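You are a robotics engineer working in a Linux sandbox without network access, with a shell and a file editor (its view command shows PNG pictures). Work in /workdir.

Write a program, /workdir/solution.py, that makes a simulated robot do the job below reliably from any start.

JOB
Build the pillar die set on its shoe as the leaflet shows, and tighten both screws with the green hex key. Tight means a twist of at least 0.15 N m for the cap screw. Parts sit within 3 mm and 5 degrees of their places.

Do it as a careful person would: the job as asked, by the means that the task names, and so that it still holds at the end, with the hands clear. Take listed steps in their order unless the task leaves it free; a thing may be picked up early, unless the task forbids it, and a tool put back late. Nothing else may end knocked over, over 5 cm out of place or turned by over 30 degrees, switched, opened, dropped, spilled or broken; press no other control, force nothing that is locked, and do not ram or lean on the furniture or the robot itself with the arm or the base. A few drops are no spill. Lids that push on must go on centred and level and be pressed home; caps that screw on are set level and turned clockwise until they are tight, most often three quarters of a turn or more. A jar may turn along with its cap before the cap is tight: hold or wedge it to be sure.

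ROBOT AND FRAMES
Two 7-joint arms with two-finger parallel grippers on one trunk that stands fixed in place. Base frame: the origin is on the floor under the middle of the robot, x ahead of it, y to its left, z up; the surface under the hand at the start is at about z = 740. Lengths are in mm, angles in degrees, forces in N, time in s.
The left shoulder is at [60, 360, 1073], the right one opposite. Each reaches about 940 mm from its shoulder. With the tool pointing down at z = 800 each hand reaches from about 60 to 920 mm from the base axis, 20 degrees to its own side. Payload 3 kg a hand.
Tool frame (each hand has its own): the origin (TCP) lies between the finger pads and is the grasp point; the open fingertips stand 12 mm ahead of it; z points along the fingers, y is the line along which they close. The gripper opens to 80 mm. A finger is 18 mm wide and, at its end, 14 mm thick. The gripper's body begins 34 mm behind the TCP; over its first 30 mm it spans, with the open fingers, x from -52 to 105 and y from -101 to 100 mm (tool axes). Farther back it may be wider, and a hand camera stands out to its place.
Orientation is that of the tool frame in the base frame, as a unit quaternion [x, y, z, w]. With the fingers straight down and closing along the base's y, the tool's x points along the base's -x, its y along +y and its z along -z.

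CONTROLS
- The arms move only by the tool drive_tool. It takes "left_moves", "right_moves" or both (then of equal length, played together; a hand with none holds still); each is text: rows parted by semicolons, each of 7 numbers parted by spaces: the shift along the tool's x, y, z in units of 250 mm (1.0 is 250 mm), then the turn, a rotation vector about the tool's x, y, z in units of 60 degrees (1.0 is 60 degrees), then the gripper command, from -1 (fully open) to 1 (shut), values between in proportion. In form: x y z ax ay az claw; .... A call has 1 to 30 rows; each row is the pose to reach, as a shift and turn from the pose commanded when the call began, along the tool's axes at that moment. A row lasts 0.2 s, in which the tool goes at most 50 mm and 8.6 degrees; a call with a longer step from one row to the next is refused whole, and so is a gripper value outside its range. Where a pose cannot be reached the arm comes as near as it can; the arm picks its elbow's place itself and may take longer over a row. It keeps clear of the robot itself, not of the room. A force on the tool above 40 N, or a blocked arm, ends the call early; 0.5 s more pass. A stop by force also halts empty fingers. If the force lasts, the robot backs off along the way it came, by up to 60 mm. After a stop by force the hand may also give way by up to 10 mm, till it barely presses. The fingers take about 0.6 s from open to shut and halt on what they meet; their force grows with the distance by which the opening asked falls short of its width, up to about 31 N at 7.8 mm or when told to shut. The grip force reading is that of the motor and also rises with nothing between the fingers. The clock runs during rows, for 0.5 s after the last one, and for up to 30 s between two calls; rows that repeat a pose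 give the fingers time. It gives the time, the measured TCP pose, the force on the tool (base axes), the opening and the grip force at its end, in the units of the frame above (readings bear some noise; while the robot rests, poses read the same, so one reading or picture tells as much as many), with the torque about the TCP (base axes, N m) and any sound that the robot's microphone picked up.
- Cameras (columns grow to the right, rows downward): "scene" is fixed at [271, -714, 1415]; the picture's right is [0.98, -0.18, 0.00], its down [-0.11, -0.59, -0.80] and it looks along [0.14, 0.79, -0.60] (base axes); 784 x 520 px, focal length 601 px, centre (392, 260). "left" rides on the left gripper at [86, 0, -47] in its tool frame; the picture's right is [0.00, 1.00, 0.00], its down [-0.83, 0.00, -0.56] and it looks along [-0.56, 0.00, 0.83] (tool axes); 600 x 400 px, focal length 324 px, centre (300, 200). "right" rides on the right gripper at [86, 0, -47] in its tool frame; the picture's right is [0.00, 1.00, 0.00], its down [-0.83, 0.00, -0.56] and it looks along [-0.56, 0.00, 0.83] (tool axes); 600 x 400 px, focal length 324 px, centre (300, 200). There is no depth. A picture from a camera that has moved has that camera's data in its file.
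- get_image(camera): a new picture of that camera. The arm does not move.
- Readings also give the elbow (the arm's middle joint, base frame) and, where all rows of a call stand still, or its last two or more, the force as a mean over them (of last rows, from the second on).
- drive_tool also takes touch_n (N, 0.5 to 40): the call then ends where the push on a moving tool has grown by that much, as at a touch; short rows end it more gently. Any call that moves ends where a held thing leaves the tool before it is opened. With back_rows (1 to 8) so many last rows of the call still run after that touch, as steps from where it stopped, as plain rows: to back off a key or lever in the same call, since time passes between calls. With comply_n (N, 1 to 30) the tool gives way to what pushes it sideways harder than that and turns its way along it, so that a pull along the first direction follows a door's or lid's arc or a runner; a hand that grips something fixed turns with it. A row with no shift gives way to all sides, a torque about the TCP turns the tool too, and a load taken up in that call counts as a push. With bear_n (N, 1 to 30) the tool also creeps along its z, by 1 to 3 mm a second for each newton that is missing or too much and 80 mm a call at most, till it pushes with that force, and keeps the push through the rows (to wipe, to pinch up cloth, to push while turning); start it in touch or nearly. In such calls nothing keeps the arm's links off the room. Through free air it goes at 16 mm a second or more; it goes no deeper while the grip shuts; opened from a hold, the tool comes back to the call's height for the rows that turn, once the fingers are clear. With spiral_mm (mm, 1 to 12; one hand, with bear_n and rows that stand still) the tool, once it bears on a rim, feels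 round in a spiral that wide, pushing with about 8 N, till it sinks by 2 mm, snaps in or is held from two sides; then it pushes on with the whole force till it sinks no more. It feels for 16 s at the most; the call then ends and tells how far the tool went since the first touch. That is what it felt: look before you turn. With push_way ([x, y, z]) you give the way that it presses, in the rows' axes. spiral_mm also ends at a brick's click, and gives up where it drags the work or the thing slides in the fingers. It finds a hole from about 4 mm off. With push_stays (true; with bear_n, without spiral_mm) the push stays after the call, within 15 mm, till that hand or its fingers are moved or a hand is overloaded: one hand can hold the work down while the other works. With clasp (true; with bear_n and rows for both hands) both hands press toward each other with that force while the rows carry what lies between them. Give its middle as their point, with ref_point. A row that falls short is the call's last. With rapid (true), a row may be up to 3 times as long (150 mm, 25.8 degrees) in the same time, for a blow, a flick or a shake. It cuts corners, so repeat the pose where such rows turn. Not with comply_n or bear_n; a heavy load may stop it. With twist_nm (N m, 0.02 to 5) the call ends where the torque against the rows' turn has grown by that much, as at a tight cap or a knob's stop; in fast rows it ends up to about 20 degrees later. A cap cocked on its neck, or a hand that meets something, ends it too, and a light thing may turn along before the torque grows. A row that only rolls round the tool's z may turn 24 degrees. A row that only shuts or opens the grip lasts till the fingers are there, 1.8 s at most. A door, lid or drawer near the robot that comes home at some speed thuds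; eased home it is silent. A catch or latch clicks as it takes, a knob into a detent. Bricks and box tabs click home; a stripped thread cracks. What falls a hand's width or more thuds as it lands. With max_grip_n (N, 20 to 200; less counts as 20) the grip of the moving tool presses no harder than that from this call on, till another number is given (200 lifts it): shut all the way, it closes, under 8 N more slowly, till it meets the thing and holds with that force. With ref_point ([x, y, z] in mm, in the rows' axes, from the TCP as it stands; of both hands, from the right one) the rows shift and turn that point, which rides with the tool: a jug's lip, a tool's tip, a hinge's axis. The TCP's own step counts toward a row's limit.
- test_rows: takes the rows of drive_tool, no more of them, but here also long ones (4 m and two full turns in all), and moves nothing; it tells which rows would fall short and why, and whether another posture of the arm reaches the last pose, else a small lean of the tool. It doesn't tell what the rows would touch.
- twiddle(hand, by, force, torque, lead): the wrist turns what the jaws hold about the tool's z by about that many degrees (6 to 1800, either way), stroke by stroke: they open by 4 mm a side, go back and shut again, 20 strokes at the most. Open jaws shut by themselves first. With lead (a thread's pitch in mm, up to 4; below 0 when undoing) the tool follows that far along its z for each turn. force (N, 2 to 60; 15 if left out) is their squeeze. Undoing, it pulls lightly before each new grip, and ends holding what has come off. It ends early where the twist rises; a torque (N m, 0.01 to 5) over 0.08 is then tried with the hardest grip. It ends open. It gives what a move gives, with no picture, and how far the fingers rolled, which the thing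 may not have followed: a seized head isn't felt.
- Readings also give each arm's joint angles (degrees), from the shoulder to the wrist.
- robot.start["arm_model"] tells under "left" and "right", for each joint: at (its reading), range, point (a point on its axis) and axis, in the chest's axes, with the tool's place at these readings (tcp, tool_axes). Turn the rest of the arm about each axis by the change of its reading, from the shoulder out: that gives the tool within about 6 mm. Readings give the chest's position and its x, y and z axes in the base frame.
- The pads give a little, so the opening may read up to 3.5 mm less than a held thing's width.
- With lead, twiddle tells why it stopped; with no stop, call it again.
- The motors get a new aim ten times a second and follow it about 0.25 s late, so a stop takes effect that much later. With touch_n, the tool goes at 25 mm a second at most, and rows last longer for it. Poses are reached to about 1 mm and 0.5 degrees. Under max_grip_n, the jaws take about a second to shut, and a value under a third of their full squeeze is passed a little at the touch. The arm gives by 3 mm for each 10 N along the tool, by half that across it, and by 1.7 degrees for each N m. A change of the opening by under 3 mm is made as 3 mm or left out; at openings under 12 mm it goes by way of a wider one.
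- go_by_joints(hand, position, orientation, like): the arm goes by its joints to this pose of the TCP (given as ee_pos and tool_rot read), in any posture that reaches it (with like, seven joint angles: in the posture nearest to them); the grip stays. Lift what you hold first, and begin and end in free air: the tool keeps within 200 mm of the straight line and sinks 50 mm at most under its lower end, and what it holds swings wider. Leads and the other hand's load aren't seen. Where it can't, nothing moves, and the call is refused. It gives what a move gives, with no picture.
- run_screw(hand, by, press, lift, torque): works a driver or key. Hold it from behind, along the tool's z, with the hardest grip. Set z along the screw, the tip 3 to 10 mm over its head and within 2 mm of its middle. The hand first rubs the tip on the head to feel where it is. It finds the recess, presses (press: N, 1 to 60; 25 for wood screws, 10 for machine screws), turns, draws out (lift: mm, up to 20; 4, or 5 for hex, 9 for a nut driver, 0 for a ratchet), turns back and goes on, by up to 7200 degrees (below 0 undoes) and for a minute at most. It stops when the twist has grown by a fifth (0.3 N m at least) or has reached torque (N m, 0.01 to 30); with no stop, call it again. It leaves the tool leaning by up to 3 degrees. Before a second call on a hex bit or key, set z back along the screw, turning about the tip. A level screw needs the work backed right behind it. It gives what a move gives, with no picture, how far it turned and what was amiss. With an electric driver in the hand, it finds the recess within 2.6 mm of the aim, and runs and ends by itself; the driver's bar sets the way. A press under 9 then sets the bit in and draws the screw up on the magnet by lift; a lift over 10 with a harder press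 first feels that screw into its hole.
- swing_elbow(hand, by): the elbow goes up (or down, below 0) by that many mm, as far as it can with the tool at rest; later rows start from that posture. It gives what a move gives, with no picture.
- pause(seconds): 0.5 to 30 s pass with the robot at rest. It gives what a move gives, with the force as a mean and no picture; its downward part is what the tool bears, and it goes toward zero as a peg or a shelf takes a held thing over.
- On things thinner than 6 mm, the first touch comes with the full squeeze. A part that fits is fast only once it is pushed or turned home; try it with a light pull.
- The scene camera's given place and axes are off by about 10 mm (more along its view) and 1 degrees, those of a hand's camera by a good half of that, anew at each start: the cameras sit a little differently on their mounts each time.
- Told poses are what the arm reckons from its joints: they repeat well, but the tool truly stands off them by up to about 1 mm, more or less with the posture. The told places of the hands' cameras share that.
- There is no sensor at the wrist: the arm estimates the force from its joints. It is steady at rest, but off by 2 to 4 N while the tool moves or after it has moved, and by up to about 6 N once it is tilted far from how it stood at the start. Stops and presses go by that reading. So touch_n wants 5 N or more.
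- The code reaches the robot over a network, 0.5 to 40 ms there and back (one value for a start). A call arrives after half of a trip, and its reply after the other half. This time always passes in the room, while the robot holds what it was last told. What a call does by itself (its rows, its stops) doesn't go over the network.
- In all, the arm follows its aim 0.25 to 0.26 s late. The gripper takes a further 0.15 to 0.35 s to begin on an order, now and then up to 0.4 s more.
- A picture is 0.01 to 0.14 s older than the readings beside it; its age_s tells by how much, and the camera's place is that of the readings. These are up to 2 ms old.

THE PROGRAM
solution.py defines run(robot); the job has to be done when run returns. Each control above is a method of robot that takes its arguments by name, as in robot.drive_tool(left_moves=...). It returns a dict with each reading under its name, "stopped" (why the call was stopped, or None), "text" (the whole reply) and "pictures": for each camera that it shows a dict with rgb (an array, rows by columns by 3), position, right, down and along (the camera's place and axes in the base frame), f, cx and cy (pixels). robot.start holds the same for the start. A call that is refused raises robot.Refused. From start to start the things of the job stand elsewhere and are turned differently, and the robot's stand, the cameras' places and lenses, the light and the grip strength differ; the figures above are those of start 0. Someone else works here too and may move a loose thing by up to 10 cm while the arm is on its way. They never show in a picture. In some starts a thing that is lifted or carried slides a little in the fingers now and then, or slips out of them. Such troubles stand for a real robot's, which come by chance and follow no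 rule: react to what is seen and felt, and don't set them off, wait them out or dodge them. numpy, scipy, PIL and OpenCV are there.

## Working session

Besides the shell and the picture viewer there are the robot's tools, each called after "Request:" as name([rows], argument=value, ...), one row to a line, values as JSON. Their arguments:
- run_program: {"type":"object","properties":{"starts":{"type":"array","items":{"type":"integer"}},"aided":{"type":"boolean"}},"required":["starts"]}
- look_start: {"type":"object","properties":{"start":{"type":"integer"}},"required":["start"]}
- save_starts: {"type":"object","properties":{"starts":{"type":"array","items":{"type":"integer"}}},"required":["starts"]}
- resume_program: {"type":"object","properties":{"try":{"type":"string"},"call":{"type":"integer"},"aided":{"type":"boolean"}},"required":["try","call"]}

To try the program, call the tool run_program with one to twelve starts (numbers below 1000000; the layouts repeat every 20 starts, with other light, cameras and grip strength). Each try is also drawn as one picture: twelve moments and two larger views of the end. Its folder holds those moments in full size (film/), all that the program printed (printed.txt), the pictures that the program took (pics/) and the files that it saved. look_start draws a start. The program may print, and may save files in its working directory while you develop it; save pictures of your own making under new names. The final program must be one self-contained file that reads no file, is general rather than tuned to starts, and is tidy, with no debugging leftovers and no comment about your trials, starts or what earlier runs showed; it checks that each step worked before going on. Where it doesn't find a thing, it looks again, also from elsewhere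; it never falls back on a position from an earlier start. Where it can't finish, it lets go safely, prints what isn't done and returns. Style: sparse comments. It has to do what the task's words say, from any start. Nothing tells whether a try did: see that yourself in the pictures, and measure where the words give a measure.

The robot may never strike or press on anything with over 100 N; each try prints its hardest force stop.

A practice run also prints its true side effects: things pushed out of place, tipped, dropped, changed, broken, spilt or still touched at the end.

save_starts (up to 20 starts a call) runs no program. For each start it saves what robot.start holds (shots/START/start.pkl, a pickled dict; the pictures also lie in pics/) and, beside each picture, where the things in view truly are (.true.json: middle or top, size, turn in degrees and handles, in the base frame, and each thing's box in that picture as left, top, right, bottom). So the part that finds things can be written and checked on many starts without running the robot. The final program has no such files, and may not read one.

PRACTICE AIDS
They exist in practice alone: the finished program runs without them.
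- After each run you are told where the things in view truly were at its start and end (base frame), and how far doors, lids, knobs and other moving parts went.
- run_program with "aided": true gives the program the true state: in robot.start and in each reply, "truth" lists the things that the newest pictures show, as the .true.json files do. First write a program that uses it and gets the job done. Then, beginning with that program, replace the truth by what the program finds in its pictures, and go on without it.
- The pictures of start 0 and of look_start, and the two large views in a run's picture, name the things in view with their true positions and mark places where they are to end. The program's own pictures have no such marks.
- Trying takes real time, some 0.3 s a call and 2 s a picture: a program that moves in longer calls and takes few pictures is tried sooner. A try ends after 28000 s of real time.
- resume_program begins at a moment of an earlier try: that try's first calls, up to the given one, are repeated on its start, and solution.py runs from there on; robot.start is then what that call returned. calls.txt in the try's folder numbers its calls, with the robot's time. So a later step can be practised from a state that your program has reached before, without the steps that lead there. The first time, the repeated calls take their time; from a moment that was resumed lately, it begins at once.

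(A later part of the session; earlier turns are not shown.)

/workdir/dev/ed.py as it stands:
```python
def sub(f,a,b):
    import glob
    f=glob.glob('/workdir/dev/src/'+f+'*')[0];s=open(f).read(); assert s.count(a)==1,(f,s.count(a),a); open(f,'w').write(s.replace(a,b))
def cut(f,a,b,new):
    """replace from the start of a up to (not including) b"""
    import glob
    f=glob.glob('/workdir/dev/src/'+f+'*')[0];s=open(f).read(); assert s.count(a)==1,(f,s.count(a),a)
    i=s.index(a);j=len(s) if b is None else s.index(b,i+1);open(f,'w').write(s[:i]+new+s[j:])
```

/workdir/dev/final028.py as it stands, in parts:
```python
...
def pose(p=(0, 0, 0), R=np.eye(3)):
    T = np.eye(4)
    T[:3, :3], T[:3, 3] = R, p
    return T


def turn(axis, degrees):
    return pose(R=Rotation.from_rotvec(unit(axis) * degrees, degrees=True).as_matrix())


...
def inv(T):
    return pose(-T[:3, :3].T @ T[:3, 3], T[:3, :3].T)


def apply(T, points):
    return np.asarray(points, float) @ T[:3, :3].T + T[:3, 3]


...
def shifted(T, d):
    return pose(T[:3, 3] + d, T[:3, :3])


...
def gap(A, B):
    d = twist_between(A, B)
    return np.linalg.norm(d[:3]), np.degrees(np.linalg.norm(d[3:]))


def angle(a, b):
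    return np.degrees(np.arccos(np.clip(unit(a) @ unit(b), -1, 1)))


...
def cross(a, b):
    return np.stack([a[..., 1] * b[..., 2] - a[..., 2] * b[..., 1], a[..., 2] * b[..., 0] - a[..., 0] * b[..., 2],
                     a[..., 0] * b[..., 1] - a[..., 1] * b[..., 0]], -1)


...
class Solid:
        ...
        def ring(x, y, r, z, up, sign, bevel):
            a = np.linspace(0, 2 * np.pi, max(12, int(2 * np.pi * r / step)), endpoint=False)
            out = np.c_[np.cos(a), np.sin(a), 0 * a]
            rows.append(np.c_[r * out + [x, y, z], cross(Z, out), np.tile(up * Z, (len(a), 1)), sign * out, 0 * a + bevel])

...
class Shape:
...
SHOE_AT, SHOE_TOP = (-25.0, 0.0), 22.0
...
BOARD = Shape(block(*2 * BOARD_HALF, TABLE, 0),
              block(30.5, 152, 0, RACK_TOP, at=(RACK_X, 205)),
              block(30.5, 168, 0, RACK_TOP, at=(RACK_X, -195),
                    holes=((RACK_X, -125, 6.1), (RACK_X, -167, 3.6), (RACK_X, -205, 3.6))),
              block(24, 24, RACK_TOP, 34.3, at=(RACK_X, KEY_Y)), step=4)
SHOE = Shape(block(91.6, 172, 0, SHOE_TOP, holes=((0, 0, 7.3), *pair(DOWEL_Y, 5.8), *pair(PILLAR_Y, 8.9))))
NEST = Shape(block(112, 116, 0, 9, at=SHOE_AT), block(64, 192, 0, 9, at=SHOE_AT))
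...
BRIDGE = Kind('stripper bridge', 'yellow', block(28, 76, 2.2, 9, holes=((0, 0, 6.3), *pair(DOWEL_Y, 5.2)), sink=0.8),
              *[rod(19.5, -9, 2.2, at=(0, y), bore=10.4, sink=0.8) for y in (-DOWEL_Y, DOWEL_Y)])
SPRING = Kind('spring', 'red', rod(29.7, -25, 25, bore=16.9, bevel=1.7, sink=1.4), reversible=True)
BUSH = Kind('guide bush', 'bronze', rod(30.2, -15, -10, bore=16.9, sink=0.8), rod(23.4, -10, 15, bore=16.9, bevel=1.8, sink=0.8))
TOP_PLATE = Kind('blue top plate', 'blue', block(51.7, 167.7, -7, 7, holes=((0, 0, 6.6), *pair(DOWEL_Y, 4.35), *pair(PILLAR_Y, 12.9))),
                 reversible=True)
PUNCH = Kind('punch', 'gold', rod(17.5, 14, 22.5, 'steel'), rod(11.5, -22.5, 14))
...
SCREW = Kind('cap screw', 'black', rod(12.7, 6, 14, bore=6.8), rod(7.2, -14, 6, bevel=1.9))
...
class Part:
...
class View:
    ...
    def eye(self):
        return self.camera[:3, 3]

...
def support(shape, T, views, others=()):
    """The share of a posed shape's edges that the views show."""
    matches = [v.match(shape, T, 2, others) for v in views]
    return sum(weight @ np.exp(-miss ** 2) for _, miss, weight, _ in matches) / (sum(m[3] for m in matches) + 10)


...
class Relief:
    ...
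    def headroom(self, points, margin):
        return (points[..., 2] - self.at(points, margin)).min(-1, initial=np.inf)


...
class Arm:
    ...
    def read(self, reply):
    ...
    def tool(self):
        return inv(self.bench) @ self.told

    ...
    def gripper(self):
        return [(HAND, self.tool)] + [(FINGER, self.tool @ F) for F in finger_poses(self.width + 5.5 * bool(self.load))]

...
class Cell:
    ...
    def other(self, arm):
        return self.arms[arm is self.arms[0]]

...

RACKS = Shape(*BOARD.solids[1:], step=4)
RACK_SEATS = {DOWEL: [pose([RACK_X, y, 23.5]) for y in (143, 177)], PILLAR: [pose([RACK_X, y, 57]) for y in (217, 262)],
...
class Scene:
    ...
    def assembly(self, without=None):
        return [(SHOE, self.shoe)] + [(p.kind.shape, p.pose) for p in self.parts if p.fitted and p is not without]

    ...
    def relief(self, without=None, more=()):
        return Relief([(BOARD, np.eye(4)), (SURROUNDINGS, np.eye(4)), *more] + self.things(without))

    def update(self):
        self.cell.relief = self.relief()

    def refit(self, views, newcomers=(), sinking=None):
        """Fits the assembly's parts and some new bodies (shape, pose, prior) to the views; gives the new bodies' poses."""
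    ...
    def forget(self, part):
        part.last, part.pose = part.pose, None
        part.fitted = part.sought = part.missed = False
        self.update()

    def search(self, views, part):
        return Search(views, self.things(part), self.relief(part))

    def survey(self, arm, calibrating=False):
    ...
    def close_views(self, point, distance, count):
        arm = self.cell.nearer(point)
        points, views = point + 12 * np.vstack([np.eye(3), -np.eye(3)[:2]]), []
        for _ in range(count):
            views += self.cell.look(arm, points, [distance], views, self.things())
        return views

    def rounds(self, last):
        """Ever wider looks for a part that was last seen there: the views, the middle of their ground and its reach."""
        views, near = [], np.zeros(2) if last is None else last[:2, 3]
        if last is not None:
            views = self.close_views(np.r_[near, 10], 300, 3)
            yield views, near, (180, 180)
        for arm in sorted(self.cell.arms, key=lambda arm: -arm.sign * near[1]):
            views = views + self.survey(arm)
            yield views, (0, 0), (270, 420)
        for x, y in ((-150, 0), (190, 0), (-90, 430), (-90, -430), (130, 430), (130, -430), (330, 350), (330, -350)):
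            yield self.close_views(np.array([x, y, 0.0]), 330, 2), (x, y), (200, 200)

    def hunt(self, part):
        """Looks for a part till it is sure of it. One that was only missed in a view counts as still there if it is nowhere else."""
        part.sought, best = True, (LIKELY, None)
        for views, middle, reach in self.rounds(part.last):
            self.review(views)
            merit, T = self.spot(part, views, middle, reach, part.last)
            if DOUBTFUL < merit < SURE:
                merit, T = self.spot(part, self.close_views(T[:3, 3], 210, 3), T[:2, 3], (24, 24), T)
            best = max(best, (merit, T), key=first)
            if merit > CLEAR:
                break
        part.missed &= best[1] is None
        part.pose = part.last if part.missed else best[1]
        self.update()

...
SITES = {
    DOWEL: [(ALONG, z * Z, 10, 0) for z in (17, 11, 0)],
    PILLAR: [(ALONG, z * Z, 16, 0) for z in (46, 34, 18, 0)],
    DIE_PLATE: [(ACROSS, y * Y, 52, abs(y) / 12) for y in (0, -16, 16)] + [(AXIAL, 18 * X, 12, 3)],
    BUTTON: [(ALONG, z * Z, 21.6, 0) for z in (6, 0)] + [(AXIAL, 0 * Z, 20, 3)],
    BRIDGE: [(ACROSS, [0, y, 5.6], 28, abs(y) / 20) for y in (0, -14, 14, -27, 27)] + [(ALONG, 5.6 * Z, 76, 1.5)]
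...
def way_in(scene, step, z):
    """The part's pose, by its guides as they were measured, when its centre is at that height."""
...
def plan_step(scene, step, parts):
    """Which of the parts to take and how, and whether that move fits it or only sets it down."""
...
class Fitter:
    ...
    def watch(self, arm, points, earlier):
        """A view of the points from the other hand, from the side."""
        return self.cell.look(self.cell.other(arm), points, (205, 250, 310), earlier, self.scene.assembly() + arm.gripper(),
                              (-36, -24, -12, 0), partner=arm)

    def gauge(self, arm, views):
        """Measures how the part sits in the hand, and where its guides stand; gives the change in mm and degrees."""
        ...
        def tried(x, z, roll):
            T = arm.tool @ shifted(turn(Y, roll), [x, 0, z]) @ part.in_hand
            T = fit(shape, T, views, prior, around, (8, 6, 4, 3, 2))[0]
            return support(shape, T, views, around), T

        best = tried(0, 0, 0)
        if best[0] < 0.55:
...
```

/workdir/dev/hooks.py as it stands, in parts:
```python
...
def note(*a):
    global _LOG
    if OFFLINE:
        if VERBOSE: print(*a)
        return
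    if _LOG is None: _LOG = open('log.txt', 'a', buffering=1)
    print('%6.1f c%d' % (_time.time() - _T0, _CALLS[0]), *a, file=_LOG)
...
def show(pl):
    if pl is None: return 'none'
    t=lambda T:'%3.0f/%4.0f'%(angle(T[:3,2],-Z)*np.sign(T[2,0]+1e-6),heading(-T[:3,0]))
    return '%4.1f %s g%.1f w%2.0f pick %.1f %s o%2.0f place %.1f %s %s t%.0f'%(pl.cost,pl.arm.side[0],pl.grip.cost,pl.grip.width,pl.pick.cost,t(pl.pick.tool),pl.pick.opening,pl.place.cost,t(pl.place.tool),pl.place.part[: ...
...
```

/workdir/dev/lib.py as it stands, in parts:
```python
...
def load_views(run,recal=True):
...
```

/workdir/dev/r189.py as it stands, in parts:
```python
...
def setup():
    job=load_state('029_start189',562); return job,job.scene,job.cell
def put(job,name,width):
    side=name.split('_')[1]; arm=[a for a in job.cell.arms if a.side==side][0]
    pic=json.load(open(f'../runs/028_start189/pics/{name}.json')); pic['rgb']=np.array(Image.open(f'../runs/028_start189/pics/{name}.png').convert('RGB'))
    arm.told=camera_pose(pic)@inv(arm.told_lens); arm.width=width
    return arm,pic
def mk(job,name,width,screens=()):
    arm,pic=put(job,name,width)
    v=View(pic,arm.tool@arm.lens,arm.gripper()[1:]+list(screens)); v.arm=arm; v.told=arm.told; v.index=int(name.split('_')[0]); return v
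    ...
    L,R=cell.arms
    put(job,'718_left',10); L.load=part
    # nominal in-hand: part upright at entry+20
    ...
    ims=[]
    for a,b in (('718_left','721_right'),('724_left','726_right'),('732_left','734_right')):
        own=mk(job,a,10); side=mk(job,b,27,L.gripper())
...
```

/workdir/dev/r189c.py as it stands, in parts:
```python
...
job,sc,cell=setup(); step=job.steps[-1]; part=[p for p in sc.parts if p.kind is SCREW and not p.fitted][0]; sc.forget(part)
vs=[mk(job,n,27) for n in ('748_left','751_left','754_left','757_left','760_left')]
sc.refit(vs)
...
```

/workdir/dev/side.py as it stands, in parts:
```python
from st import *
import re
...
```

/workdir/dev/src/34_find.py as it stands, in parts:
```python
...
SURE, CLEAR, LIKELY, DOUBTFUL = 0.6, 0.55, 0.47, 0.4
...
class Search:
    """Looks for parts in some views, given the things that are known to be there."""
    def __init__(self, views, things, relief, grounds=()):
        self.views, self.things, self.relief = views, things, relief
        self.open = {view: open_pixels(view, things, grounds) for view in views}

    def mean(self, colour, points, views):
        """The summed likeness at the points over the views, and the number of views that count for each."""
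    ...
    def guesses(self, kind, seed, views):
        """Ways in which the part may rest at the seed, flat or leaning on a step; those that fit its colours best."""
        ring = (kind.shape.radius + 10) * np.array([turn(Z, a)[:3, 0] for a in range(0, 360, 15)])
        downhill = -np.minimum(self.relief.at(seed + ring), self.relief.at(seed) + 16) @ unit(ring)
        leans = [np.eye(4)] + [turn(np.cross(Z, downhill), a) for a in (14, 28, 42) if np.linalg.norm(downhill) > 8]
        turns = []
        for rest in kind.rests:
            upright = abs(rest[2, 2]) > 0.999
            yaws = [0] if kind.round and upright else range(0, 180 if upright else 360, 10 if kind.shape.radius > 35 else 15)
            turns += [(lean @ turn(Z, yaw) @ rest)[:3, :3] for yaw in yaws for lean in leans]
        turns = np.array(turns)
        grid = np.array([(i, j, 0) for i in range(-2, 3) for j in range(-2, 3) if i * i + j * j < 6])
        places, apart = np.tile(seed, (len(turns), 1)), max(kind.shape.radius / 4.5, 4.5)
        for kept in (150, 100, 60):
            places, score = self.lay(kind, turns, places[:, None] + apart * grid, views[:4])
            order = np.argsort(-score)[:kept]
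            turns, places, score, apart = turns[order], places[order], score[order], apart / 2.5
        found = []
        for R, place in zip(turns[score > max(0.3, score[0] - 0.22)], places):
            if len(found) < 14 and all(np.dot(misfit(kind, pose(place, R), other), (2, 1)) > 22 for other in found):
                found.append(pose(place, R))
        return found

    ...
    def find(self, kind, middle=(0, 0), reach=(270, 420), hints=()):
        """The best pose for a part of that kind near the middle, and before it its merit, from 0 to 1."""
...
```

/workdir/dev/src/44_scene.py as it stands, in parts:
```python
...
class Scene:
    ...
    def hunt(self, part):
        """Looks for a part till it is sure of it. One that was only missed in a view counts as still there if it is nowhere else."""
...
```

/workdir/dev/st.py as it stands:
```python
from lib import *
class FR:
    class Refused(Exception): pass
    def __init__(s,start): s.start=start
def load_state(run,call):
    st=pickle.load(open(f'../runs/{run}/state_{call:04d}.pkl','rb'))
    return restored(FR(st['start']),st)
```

```bash
cd /workdir/dev; export OMP_NUM_THREADS=1; python3 - <<'E'
from ed import *
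sub('50','''        """A view of the points from the other hand, from the side."""
        return self.cell.look(self.cell.other(arm), points, (205, 250, 310), earlier, self.scene.assembly() + arm.gripper(),
                              (-36, -24, -12, 0), partner=arm)
''','''        """A view of the points from the other hand, from the side; from further off where there is no room near by."""
        look = functools.partial(self.cell.look, self.cell.other(arm), points, earlier=earlier, partner=arm,
                                 things=self.scene.assembly() + arm.gripper(), pitches=(-36, -24, -12, 0))
        return look((205, 250, 310)) or look((370, 420))
''')
sub('50','''            return support(shape, T, views, around), T

        best = tried''','''            return np.mean([support(shape, T, [view], around) for view in views]), T

        best = tried''')
sub('44','''    def search(self, views, part):
        return Search(views, self.things(part), self.relief(part))
''','''    def search(self, views, part, grounds=()):
        return Search(views, self.things(part), self.relief(part), grounds)
''')
sub('44','''            if merit > CLEAR:
                break
        part.missed''','''            if merit > CLEAR:
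                break
        else:
            best = max(best, self.spot_aloft(part), key=first)
        part.missed''')
sub('44','''    def rounds(self, last):''','''    def spot_aloft(self, part):
        """Looks for a part that has fallen on the die set, where that is of another hue."""
        hues = {p.kind.shape: HUES[p.kind.colour] for p in self.parts if p.fitted} | {SHOE: HUES['steel'], NEST: HUES['steel']}
        grounds = [shape for shape, hue in hues.items() if hue != HUES[part.kind.colour]]
        middle = np.r_[SHOE_AT, self.cell.relief.at(self.shoe[:3, 3])]
        views = self.close_views(middle, 220, 5)
        found = self.search(views, part, grounds).find(part.kind, SHOE_AT, (54, 96)) if views else (0, None)
        note('aloft', part.kind.name, round(found[0], 2), None if found[1] is None else found[1][:3, 3])  # dev
        return found

    def rounds(self, last):''')
sub('44','''RACKS = Shape(*BOARD''','''HUES = dict(steel='grey', black='grey', red='warm', bronze='warm', gold='warm', yellow='warm', blue='blue', green='green')
RACKS = Shape(*BOARD''')
E
cat > r189d.py <<'E'
from r189 import *
import lib; 
job,sc,cell=setup(); step=job.steps[-1]; part=[p for p in sc.parts if p.kind is SCREW and not p.fitted][0]; sc.forget(part)
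L,R=cell.arms
put(job,'718_left',10); L.load=part
own=mk(job,'718_left',10); side=mk(job,'721_right',27,L.gripper())
h=inv(L.tool)@way_in(sc,step,step.entry+20); h[1,3]=0; part.in_hand=h
print(job.fitter.gauge(L,[own,side]),apply(L.tool@part.in_hand,SCREW.bottom*Z),way_in(sc,step,120)[:3,3]); L.load=None
vs=[mk(job,n,27) for n in ('748_left','751_left','754_left','757_left','760_left')]
sc.close_views=lambda *a: vs
m,T=sc.spot_aloft(part); part.pose=T; sc.update()
t=time.time(); ch=plan_step(sc,step,[part]); print(ch and (ch[2],show(ch[1])),time.time()-t)
# lying flat on the blue plate, in several places
for at,yaw in (((-5,-45),0),((-5,-20),90),((-45,10),90),((-25,-45),0),((-44,-62),80)):
    T=shifted(turn(Z,yaw)@SCREW.rests[1],[*at,0]); T=shifted(T,-Z*sc.relief(part).headroom(apply(T,SCREW.skin),-1)); part.pose=T; sc.update()
    t=time.time(); ch=plan_step(sc,step,[part]); print(T[:3,3],ch and (ch[2],show(ch[1])),round(time.time()-t))
E
python3 r189d.py 2>&1 | cut -c1-200
```

```text
(2.242730706104837, 3.6619506866725056) [-25.97 -27.68 127.47] [-25.28 -27.42 120.  ]
(True, ' 5.1 l g3.6 w13 pick 3.9  -5/ -55 o27 place 1.2  30/ -90 [-25 -27 105] t0') 0.9822731018066406
[ -5.   -45.    97.85] (True, ' 5.7 l g2.1 w13 pick 4.5 -52/ 180 o27 place 1.2  30/ -75 [-25 -27 105] t0') 0
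[ -5.   -20.    97.82] (False, '15.2 l g5.6 w29 pick 5.8   0/   0 o43 place 9.3   0/-180 [ -88 -160    5] t82') 3
[-45.    10.   106.05] (False, '17.1 l g6.3 w28 pick 7.9   8/   0 o36 place 9.2   2/ -30 [-73 162   6] t88') 4
[-25.   -45.    98.04] (False, '14.7 l g5.2 w29 pick 5.4   0/ -90 o43 place 9.3   0/ 120 [ -25 -166    5] t82') 3
[-44.   -62.    98.09] (False, '14.6 l g5.2 w30 pick 5.5   0/  10 o44 place 9.1   0/-160 [ -79 -162    5] t82') 3
```

```bash
cd /workdir/dev; export OMP_NUM_THREADS=1; cat > fp.py <<'E'
from st import *
import re
for run in sys.argv[1:]:
    allv=load_views(run); L=open(f'../runs/{run}/log.txt').read().splitlines(); last=0
    for l in L:
        m=re.search(r'picture (\d+)',l)
        if m: last=int(m[1])
        m=re.search(r'CHECKPOINT (\d+) (.*)',l)
        if m and m[2] not in('tight','built','dowel on the left'):
            job=load_state(run,int(m[1])); sc=job.scene; vs=[v for v in allv if last-1<=v.index<=last]
            for v in vs: v.arm.gain=[a for a in job.cell.arms if a.side==v.arm.side][0].gain
            sc.close_views=lambda *a: vs; out=[]
            for kind in {p.kind for p in sc.parts if not p.fitted}:
                p=[p for p in sc.parts if p.kind is kind and not p.fitted][0]; was=p.pose; p.pose=None
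                mer,T=sc.spot_aloft(p); p.pose=was
                if mer>0.3 and gap(T,was)[0]>8: out.append((kind.name,round(mer,2),T[:3,3].round()))
            print(run,m[2],out,flush=True)
E
sed -i 's/^from st import \*$/from st import *\nimport lib; lib.note=lambda *a:None/' fp.py
(timeout 280 python3 fp.py 026_start162 026_start171 > /tmp/fp0.txt 2>&1 &); timeout 280 python3 fp.py 026_start176 029_start189 > /tmp/fp1.txt 2>&1; sleep 5; cat /tmp/fp?.txt | grep -v '\[\]$' | cut -c1-220; cat /tmp/fp?.txt | wc -l
```

```text
026_start162 dowel on the right [('shank plate', 0.35, array([-71.,   2.,  40.])), ('cap screw', 0.49, array([  -5., -107.,   10.])), ('guide pillar', 0.33, array([-88.,  80.,  49.])), ('dowel', 0.35, array([-83.,  -7., 
026_start162 die plate [('die button', 0.36, array([-28., -76.,  31.])), ('cap screw', 0.59, array([   6., -102.,    8.])), ('guide pillar', 0.39, array([-42., -76.,  28.]))]
026_start162 die button [('die button', 0.36, array([-40.,  39.,  45.])), ('guide pillar', 0.31, array([-60.,  -7.,  37.]))]
026_start162 stripper bridge [('guide pillar', 0.31, array([-105.,   75.,   48.]))]
026_start162 guide pillar on the left [('shank plate', 0.36, array([-48.,  15.,  69.])), ('punch', 0.35, array([-7., 37., 54.]))]
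026_start162 spring on the left [('punch', 0.38, array([-17.,   5.,  58.]))]
026_start162 spring on the right [('cap screw', 0.31, array([-19.,   2.,  65.])), ('punch', 0.36, array([-28., -21.,  63.]))]
026_start162 guide bush on the left [('cap screw', 0.51, array([ 12., -90.,  19.])), ('punch', 0.43, array([-10.,  29.,  53.]))]
026_start162 guide bush on the right [('cap screw', 0.47, array([  9., -92.,  14.]))]
026_start162 blue top plate [('punch', 0.5, array([-37.,  46.,  34.]))]
026_start162 cap screw on the right [('cap screw', 0.47, array([-20.,  44., 102.]))]
026_start171 dowel on the right [('die button', 0.4, array([-81., -45.,  20.])), ('guide pillar', 0.4, array([-79., -56.,  22.])), ('dowel', 0.48, array([-76., -59.,  20.]))]
026_start171 die plate [('die button', 0.43, array([-71.,  83.,  33.]))]
026_start171 die button [('shank plate', 0.34, array([-100.,  -84.,   21.])), ('die button', 0.31, array([ 8., 84., 34.])), ('cap screw', 0.5, array([ -1., -94.,  23.])), ('guide pillar', 0.46, array([-119.,  -90.,   47.
026_start171 stripper bridge [('shank plate', 0.53, array([-115., -103.,   22.])), ('cap screw', 0.51, array([  4., -89.,  26.])), ('guide pillar', 0.47, array([-119.,  -67.,   59.]))]
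026_start171 guide pillar on the left [('cap screw', 0.44, array([  7., -95.,  27.])), ('guide pillar', 0.35, array([29., 76., 32.])), ('punch', 0.43, array([-10.,  41.,  47.]))]
026_start171 guide pillar on the right [('cap screw', 0.38, array([-18.,  -2.,  65.])), ('punch', 0.38, array([-42., -28.,  41.]))]
026_start171 spring on the left [('punch', 0.51, array([-17.,  43.,  28.]))]
026_start171 spring on the right [('punch', 0.35, array([-18.,  27.,  65.]))]
026_start171 guide bush on the left [('punch', 0.37, array([-25.,  16.,  72.]))]
026_start171 guide bush on the right [('guide bush', 0.31, array([-42.,  38.,  90.])), ('punch', 0.48, array([-24., -46.,  33.]))]
026_start171 blue top plate [('punch', 0.39, array([-16., -92., 105.]))]
026_start171 shank plate [('cap screw', 0.49, array([-54., -89.,  32.]))]
026_start176 dowel on the right [('shank plate', 0.4, array([-117.,  -49.,   57.])), ('die plate', 0.38, array([-109.,  -10.,   43.])), ('die button', 0.43, array([-78., -47.,  30.])), ('cap screw', 0.42, array([-93., -4
026_start176 die plate [('shank plate', 0.4, array([-108.,  -83.,   61.])), ('die plate', 0.39, array([-99., -87.,  73.])), ('die button', 0.56, array([-84., -17.,  22.])), ('cap screw', 0.46, array([-87., -50.,  11.])),
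026_start176 die button [('shank plate', 0.32, array([-30., -75.,  40.]))]
026_start176 stripper bridge [('shank plate', 0.34, array([ -19., -118.,   35.])), ('guide pillar', 0.52, array([-104.,  -55.,   64.]))]
026_start176 guide pillar on the left [('shank plate', 0.35, array([-53.,  -3.,  71.])), ('cap screw', 0.43, array([-34., -27.,  57.])), ('guide pillar', 0.51, array([-31., -84.,  59.])), ('punch', 0.38, array([-58., -41
026_start176 guide pillar on the right [('shank plate', 0.34, array([ -10., -121.,   19.])), ('cap screw', 0.38, array([-40.,  36.,  58.])), ('guide pillar', 0.4, array([-93., -54.,  66.])), ('punch', 0.44, array([-62., 
026_start176 spring on the left [('punch', 0.34, array([-10., -22.,  60.]))]
026_start176 spring on the right [('punch', 0.34, array([-37.,  10.,  57.]))]
026_start176 guide bush on the left [('punch', 0.45, array([-38., -34.,  51.]))]
026_start176 guide bush on the right [('punch', 0.43, array([-43.,  56.,  96.]))]
026_start176 blue top plate [('punch', 0.5, array([-41., -37.,  58.]))]
026_start176 punch [('cap screw', 0.45, array([-27.,  84., 119.]))]
026_start176 shank plate [('cap screw', 0.41, array([-56., -39., 110.])), ('shank plate', 0.43, array([-58., -69., 109.]))]
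026_start176 cap screw on the left [('cap screw', 0.67, array([-64., -68.,  96.]))]
029_start189 dowel on the right [('shank plate', 0.36, array([-94.,  55.,  22.])), ('die button', 0.42, array([-88.,  30.,  18.])), ('guide pillar', 0.56, array([-114.,   21.,   62.])), ('dowel', 0.52, array([-81.,  31.,
029_start189 die plate [('shank plate', 0.58, array([-69., -17.,  39.])), ('die plate', 0.49, array([-70., 113.,  26.])), ('die button', 0.43, array([-40., 106.,  17.])), ('guide pillar', 0.39, array([-20.,  -3.,  68.]))
029_start189 die button [('die button', 0.37, array([-19.,  89.,  28.])), ('guide pillar', 0.64, array([-67., 108.,  41.]))]
029_start189 stripper bridge [('guide pillar', 0.45, array([-34.,  76.,  52.]))]
029_start189 guide pillar on the left [('guide bush', 0.48, array([-69., -28.,  38.])), ('guide pillar', 0.43, array([-54., -65.,  31.])), ('punch', 0.33, array([-35.,  31.,  56.]))]
029_start189 guide pillar on the right [('shank plate', 0.58, array([-84.,  69.,  30.])), ('cap screw', 0.48, array([-37.,  46.,  58.])), ('guide pillar', 0.53, array([-75.,  38.,  93.])), ('punch', 0.56, array([-79.,  5
029_start189 spring on the left [('spring', 0.44, array([ 17., 108.,  31.])), ('punch', 0.42, array([-52.,  83.,  29.]))]
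029_start189 guide bush on the left [('punch', 0.33, array([-18.,  18.,  55.]))]
029_start189 guide bush on the right [('cap screw', 0.53, array([-27., -76.,  82.]))]
029_start189 blue top plate [('shank plate', 0.4, array([-41.,  15.,  94.])), ('cap screw', 0.34, array([-38.,  41.,  83.])), ('punch', 0.4, array([-37., -82., 104.]))]
029_start189 punch [('cap screw', 0.33, array([-27.,  43., 113.])), ('shank plate', 0.4, array([-17., -96., 107.]))]
029_start189 shank plate [('cap screw', 0.39, array([-47.,  58., 102.])), ('shank plate', 0.41, array([-54., -85., 140.]))]
029_start189 cap screw on the left [('cap screw', 0.48, array([-28.,  84., 106.]))]
60
```

```bash
cd /workdir/dev; export OMP_NUM_THREADS=1; python3 - <<'E'
from ed import *
sub('44','''        else:
            best = max(best, self.spot_aloft(part), key=first)
''','''        if best[0] <= CLEAR and not part.missed and (aloft := self.spot_aloft(part))[0] > CLEAR:
            best = aloft
''')
E
cat > r189e.py <<'E'
from r189 import *
job,sc,cell=setup(); step=job.steps[-1]; part=[p for p in sc.parts if p.kind is SCREW and not p.fitted][0]; sc.forget(part)
vs=[mk(job,n,27) for n in ('748_left','751_left','754_left','757_left','760_left')]
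sc.close_views=lambda *a: vs
sc.rounds=lambda last: iter([(vs,(0,0),(180,180))])
sc.hunt(part); print(part.pose[:3,3])
for kind in SITES:
    m,T=sc.spot_aloft(Part(kind)); print(kind.name,round(m,2),None if T is None else T[:3,3])
E
python3 r189e.py 2>&1 | grep -v aloft | cut -c1-200; sed -n '/def spot_aloft/,/def review/p' src/44_scene.py
```

```text
Traceback (most recent call last):
  File "/workdir/dev/r189e.py", line 6, in <module>
    sc.hunt(part); print(part.pose[:3,3])
                         ~~~~~~~~~^^^^^^
TypeError: 'NoneType' object is not subscriptable
    def spot_aloft(self, part):
        """Looks for a part that has fallen on the die set, where that is of another hue."""
        hues = {p.kind.shape: HUES[p.kind.colour] for p in self.parts if p.fitted} | {SHOE: HUES['steel'], NEST: HUES['steel']}
        grounds = [shape for shape, hue in hues.items() if hue != HUES[part.kind.colour]]
        middle = np.r_[SHOE_AT, self.cell.relief.at(self.shoe[:3, 3])]
        views = self.close_views(middle, 220, 5)
        found = self.search(views, part, grounds).find(part.kind, SHOE_AT, (54, 96)) if views else (0, None)
        note('aloft', part.kind.name, round(found[0], 2), None if found[1] is None else found[1][:3, 3])  # dev
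        return found

    def rounds(self, last):
        """Ever wider looks for a part that was last seen there: the views, the middle of their ground and its reach."""
        views, near = [], np.zeros(2) if last is None else last[:2, 3]
        if last is not None:
            views = self.close_views(np.r_[near, 10], 300, 3)
            yield views, near, (180, 180)
        for arm in sorted(self.cell.arms, key=lambda arm: -arm.sign * near[1]):
            views = views + self.survey(arm)
            yield views, (0, 0), (270, 420)
        for x, y in ((-150, 0), (190, 0), (-90, 430), (-90, -430), (130, 430), (130, -430), (330, 350), (330, -350)):
            yield self.close_views(np.array([x, y, 0.0]), 330, 2), (x, y), (200, 200)

    def hunt(self, part):
        """Looks for a part till it is sure of it. One that was only missed in a view counts as still there if it is nowhere else."""
        part.sought, best = True, (LIKELY, None)
        for views, middle, reach in self.rounds(part.last):
            self.review(views)
            merit, T = self.spot(part, views, middle, reach, part.last)
            if DOUBTFUL < merit < SURE:
                merit, T = self.spot(part, self.close_views(T[:3, 3], 210, 3), T[:2, 3], (24, 24), T)
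            best = max(best, (merit, T), key=first)
            if merit > CLEAR:
                break
        if best[0] <= CLEAR and not part.missed and (aloft := self.spot_aloft(part))[0] > CLEAR:
            best = aloft
        part.missed &= best[1] is None
        part.pose = part.last if part.missed else best[1]
        self.update()

    def review(self, views, without=None):
```

```bash
cd /workdir/dev; export OMP_NUM_THREADS=1; cat > r189e.py <<'E'
from r189 import *
job,sc,cell=setup(); step=job.steps[-1]; part=[p for p in sc.parts if p.kind is SCREW and not p.fitted][0]; sc.forget(part)
vs=[mk(job,n,27) for n in ('748_left','751_left','754_left','757_left','760_left')]
if len(sys.argv)>1: sc.refit(vs)
sc.close_views=lambda *a: vs
sc.rounds=lambda last: iter([(vs,(0,0),(180,180))])
m,T=sc.spot_aloft(part); print(m,T[:3,3],T[:3,2],part.missed)
sc.hunt(part); print(part.pose)
E
python3 r189e.py 2>&1 | cut -c1-200; python3 r189e.py 1 2>&1 | cut -c1-200
```

```text
0.5496118368264126 [-15.87 -46.69 104.84] [-0.32  0.47  0.82] False
None
0.4506721464194598 [-14.42 -43.8  106.53] [ 0.24 -0.22 -0.95] False
None
```

```bash
cd /workdir/dev; export OMP_NUM_THREADS=1; python3 - <<'E'
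from ed import *
sub('34','''        leans = [np.eye(4)] + [turn(np.cross(Z, downhill), a) for a in (14, 28, 42) if np.linalg.norm(downhill) > 8]
''','''        ways = ring[::3] if self.grounds else [downhill] * (np.linalg.norm(downhill) > 8)
        leans = [np.eye(4)] + [turn(np.cross(Z, way), a) for way in ways for a in (14, 28, 42)]
'''.replace("[downhill] * (np.linalg.norm(downhill) > 8)","[downhill] if np.linalg.norm(downhill) > 8 else []"))
sub('34','''        self.views, self.things, self.relief = views, things, relief
''','''        self.views, self.things, self.relief, self.grounds = views, things, relief, grounds
''')
E
cat > r189e.py <<'E'
from r189 import *
import lib; lib.note=lambda *a:None
job,sc,cell=setup(); step=job.steps[-1]; part=[p for p in sc.parts if p.kind is SCREW and not p.fitted][0]; sc.forget(part)
vs=[mk(job,n,27) for n in ('748_left','751_left','754_left','757_left','760_left')]
G=[TOP_PLATE.shape,BUSH.shape,SPRING.shape,BRIDGE.shape,PUNCH.shape]
for pre in (0,1):
    if pre: sc.refit(vs)
    for sel in (vs,vs[:3],vs[2:],vs[1:]):
        out=[]
        for reach in ((54,96),(50,90),(52,94)):
            t=time.time(); m,T=sc.search(sel,part,G).find(SCREW,SHOE_AT,reach); out.append((round(m,2),T[:3,3].round(),round(angle(T[:3,2],Z)),round(time.time()-t)))
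        print(pre,out)
E
python3 r189e.py 2>&1 | cut -c1-220
```

```text
0 [(0.56, array([-16., -47., 105.]), 36, 2), (0.5, array([-15., -46., 106.]), 35, 2), (0.55, array([-16., -47., 105.]), 35, 3)]
0 [(0.58, array([-14., -46., 107.]), 39, 3), (0.58, array([-14., -46., 107.]), 39, 3), (0.4, array([-14., -45., 108.]), 63, 2)]
0 [(0.51, array([-16., -47., 105.]), 38, 4), (0.51, array([-16., -47., 105.]), 38, 3), (0.51, array([-16., -47., 105.]), 38, 4)]
0 [(0.53, array([-15., -46., 106.]), 36, 4), (0.54, array([-15., -46., 106.]), 36, 4), (0.54, array([-15., -46., 106.]), 36, 3)]
1 [(0.7, array([-14., -45., 105.]), 35, 2), (0.7, array([-14., -44., 105.]), 34, 2), (0.69, array([-14., -45., 105.]), 36, 1)]
1 [(0.75, array([-14., -45., 105.]), 37, 1), (0.75, array([-14., -45., 105.]), 36, 1), (0.75, array([-14., -45., 105.]), 36, 1)]
1 [(0.66, array([-14., -44., 105.]), 35, 1), (0.66, array([-14., -44., 105.]), 35, 1), (0.66, array([-14., -44., 105.]), 35, 1)]
1 [(0.7, array([-14., -44., 105.]), 35, 1), (0.54, array([-16., -47., 107.]), 46, 3), (0.7, array([-14., -44., 105.]), 35, 1)]
```

```bash
cd /workdir/dev; ls; grep -n "def spot_aloft" -A45 src/44_scene*; grep -n "def refit" -A40 src/44_scene*
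```

```text
build.py
cal1.py
crops.py
dbgfind.py
det1.py
det2.py
e1.py
e2.py
ed.py
fake.py
final028.py
fp.py
geo1.py
geo2.py
geo3.py
geofit.py
hooks.py
lg.sh
lib.py
mem.py
mini.py
mont.py
names.py
p3.py
p4.py
p5.py
plan1.py
plan2.py
plan3.py
r189.py
r189b.py
r189c.py
r189d.py
r189e.py
recal.py
regauge.py
rg2.py
side.py
sk.py
solution_019.py
src
src_bak024
src_bak025
src_bak026
src_bak028
st.py
stack.py
stats.py
t1.py
t2.py
t3.py
t4.py
t5.py
t6.py
t_job.py
t_pos.py
t_screw.py
t_survey.py
131:    def spot_aloft(self, part):
132-        """Looks for a part that has fallen on the die set, where that is of another hue."""
133-        hues = {p.kind.shape: HUES[p.kind.colour] for p in self.parts if p.fitted} | {SHOE: HUES['steel'], NEST: HUES['steel']}
134-        grounds = [shape for shape, hue in hues.items() if hue != HUES[part.kind.colour]]
135-        middle = np.r_[SHOE_AT, self.cell.relief.at(self.shoe[:3, 3])]
136-        views = self.close_views(middle, 220, 5)
137-        found = self.search(views, part, grounds).find(part.kind, SHOE_AT, (54, 96)) if views else (0, None)
138-        note('aloft', part.kind.name, round(found[0], 2), None if found[1] is None else found[1][:3, 3])  # dev
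139-        return found
140-
141-    def rounds(self, last):
142-        """Ever wider looks for a part that was last seen there: the views, the middle of their ground and its reach."""
143-        views, near = [], np.zeros(2) if last is None else last[:2, 3]
144-        if last is not None:
145-            views = self.close_views(np.r_[near, 10], 300, 3)
146-            yield views, near, (180, 180)
147-        for arm in sorted(self.cell.arms, key=lambda arm: -arm.sign * near[1]):
148-            views = views + self.survey(arm)
149-            yield views, (0, 0), (270, 420)
150-        for x, y in ((-150, 0), (190, 0), (-90, 430), (-90, -430), (130, 430), (130, -430), (330, 350), (330, -350)):
151-            yield self.close_views(np.array([x, y, 0.0]), 330, 2), (x, y), (200, 200)
152-
153-    def hunt(self, part):
154-        """Looks for a part till it is sure of it. One that was only missed in a view counts as still there if it is nowhere else."""
155-        part.sought, best = True, (LIKELY, None)
156-        for views, middle, reach in self.rounds(part.last):
157-            self.review(views)
158-            merit, T = self.spot(part, views, middle, reach, part.last)
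159-            if DOUBTFUL < merit < SURE:
160-                merit, T = self.spot(part, self.close_views(T[:3, 3], 210, 3), T[:2, 3], (24, 24), T)
161-            best = max(best, (merit, T), key=first)
162-            if merit > CLEAR:
163-                break
164-        if best[0] <= CLEAR and not part.missed and (aloft := self.spot_aloft(part))[0] > CLEAR:
165-            best = aloft
166-        part.missed &= best[1] is None
167-        part.pose = part.last if part.missed else best[1]
168-        self.update()
169-
170-    def review(self, views, without=None):
171-        """Forgets the loose parts that the views should show and don't; tells whether there were any."""
172-        gone = [p for p in self.parts if p.pose is not None and not (p.fitted or p.missed or p is without)
173-                and Search(views, self.things(p), None).absent(p.kind, p.pose)]
174-        for part in gone:
175-            note('absent', part.kind.name, part.pose[:3, 3], [v.index for v in views])  # dev
176-            self.forget(part)
54:    def refit(self, views, newcomers=(), sinking=None):
55-        """Fits the assembly's parts and some new bodies (shape, pose, prior) to the views; gives the new bodies' poses."""
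56-        fitted = [p for p in self.parts if p.fitted]
57-        free = [(p.kind.shape, p.pose, stiffness([0.5, 0.5, 0.6 if p is sinking else 0.1], 1 if p.kind.round else 0.5))
58-                for p in fitted]
59-        fixed = [(SHOE, self.shoe), (BOARD, np.eye(4))]
60-        poses = adjust(views, [*newcomers, *free], fixed, [(NEST, np.eye(4))] + self.loose(), (4, 3, 2, 2, 2))
61-        note('   refit', [(p.kind.name[-6:], round(gap(p.pose, T)[0], 1), round(gap(p.pose, T)[1], 1)) for p, T in zip(fitted, poses[len(newcomers):]) if max(gap(p.pose, T)) > 0.7])  # dev
62-        sketch(views, [(b[0], T) for b, T in zip([*newcomers, *free], poses)] + fixed)  # dev
63-        for part, T in zip(fitted, poses[len(newcomers):]):
64-            part.pose = T
65-        return poses[:len(newcomers)]
66-
67-    def verify(self, part, views):
68-        if support(part.kind.shape, part.pose, views, self.assembly(part)) < 0.45:
69-            part.fitted = False
70-            raise Lost(f'the {part.kind.name} has left its place')
71-
72-    def forget(self, part):
73-        part.last, part.pose = part.pose, None
74-        part.fitted = part.sought = part.missed = False
75-        self.update()
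76-
77-    def search(self, views, part, grounds=()):
78-        return Search(views, self.things(part), self.relief(part), grounds)
79-
80-    def survey(self, arm, calibrating=False):
81-        """Pictures of the arm's half of the table."""
82-        self.cell.park(self.cell.other(arm))
83-        views = []
84-        for distance in (290, 350, 420):
85-            for pitch in (32, 0, 8, -8, 16) if calibrating else (16,):
86-                views += self.cell.look(arm, np.array([[-10.0, 0, 10]]), [distance], views, pitches=(pitch,))
87-            if not calibrating or calibrate(arm, views):
88-                break
89-        else:
90-            raise Lost(f'the {arm.side} camera could not be calibrated')
91-        outer = []
92-        for x, y in ((-100, 140), (70, 150), (60, 280), (-100, 280)):
93-            outer += self.cell.look(arm, np.array([[x, y * arm.sign, 10.0]]), [310], outer)
94-        if calibrating:
```

```bash
cd /workdir/dev; cat r189d.py; diff -r src src_bak028 | head -300
```

```text
from r189 import *
import lib; 
job,sc,cell=setup(); step=job.steps[-1]; part=[p for p in sc.parts if p.kind is SCREW and not p.fitted][0]; sc.forget(part)
L,R=cell.arms
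put(job,'718_left',10); L.load=part
own=mk(job,'718_left',10); side=mk(job,'721_right',27,L.gripper())
h=inv(L.tool)@way_in(sc,step,step.entry+20); h[1,3]=0; part.in_hand=h
print(job.fitter.gauge(L,[own,side]),apply(L.tool@part.in_hand,SCREW.bottom*Z),way_in(sc,step,120)[:3,3]); L.load=None
vs=[mk(job,n,27) for n in ('748_left','751_left','754_left','757_left','760_left')]
sc.close_views=lambda *a: vs
m,T=sc.spot_aloft(part); part.pose=T; sc.update()
t=time.time(); ch=plan_step(sc,step,[part]); print(ch and (ch[2],show(ch[1])),time.time()-t)
# lying flat on the blue plate, in several places
for at,yaw in (((-5,-45),0),((-5,-20),90),((-45,10),90),((-25,-45),0),((-44,-62),80)):
    T=shifted(turn(Z,yaw)@SCREW.rests[1],[*at,0]); T=shifted(T,-Z*sc.relief(part).headroom(apply(T,SCREW.skin),-1)); part.pose=T; sc.update()
    t=time.time(); ch=plan_step(sc,step,[part]); print(T[:3,3],ch and (ch[2],show(ch[1])),round(time.time()-t))
diff -r src/34_find.py src_bak028/34_find.py
46,49c46,50
< def open_pixels(view, things, grounds):
<     """1 where the view isn't taken up by the fingers or the given things, save those that serve as grounds."""
<     mask = np.ones(view.rgb.shape[:2], np.uint8)
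<     for shape, T in sorted(things, key=lambda thing: apply(thing[1], thing[0].corners)[:, 2].max()) + view.screens:
---
> def open_pixels(view, things):
>     """1 where the view isn't taken up by the fingers or the given things."""
>     mask = np.zeros(view.rgb.shape[:2], np.uint8)
>     mask[2:-2, 2:-2] = 1
>     for shape, T in view.screens + things:
57,58c58,59
<                 cv2.fillConvexPoly(mask, cv2.convexHull(uv.round().astype(np.int32)), int(shape in grounds))
<     return cv2.erode(np.pad(mask[2:-2, 2:-2], 2), disc(1.5))
---
>                 cv2.fillConvexPoly(mask, cv2.convexHull(uv.round().astype(np.int32)), 0)
>     return cv2.erode(mask, disc(1.5))
64,66c65,67
<     def __init__(self, views, things, relief, grounds=()):
<         self.views, self.things, self.relief, self.grounds = views, things, relief, grounds
<         self.open = {view: open_pixels(view, things, grounds) for view in views}
---
>     def __init__(self, views, things, relief):
>         self.views, self.things, self.relief = views, things, relief
>         self.open = {view: open_pixels(view, things) for view in views}
113,114c114
<         ways = ring[::3] if self.grounds else [downhill] if np.linalg.norm(downhill) > 8 else []
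<         leans = [np.eye(4)] + [turn(np.cross(Z, way), a) for way in ways for a in (14, 28, 42)]
---
>         leans = [np.eye(4)] + [turn(np.cross(Z, downhill), a) for a in (14, 28, 42) if np.linalg.norm(downhill) > 8]
diff -r src/44_scene.py src_bak028/44_scene.py
3d2
< HUES = dict(steel='grey', black='grey', red='warm', bronze='warm', gold='warm', yellow='warm', blue='blue', green='green')
77,78c76,77
<     def search(self, views, part, grounds=()):
<         return Search(views, self.things(part), self.relief(part), grounds)
---
>     def search(self, views, part):
>         return Search(views, self.things(part), self.relief(part))
131,140d129
<     def spot_aloft(self, part):
<         """Looks for a part that has fallen on the die set, where that is of another hue."""
<         hues = {p.kind.shape: HUES[p.kind.colour] for p in self.parts if p.fitted} | {SHOE: HUES['steel'], NEST: HUES['steel']}
<         grounds = [shape for shape, hue in hues.items() if hue != HUES[part.kind.colour]]
<         middle = np.r_[SHOE_AT, self.cell.relief.at(self.shoe[:3, 3])]
<         views = self.close_views(middle, 220, 5)
<         found = self.search(views, part, grounds).find(part.kind, SHOE_AT, (54, 96)) if views else (0, None)
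<         note('aloft', part.kind.name, round(found[0], 2), None if found[1] is None else found[1][:3, 3])  # dev
<         return found
< 
164,165d152
<         if best[0] <= CLEAR and not part.missed and (aloft := self.spot_aloft(part))[0] > CLEAR:
<             best = aloft
diff -r src/50_job.py src_bak028/50_job.py
53,56c53,55
<         """A view of the points from the other hand, from the side; from further off where there is no room near by."""
<         look = functools.partial(self.cell.look, self.cell.other(arm), points, earlier=earlier, partner=arm,
<                                  things=self.scene.assembly() + arm.gripper(), pitches=(-36, -24, -12, 0))
<         return look((205, 250, 310)) or look((370, 420))
---
>         """A view of the points from the other hand, from the side."""
>         return self.cell.look(self.cell.other(arm), points, (205, 250, 310), earlier, self.scene.assembly() + arm.gripper(),
>                               (-36, -24, -12, 0), partner=arm)
67c66
<             return np.mean([support(shape, T, [view], around) for view in views]), T
---
>             return support(shape, T, views, around), T
```

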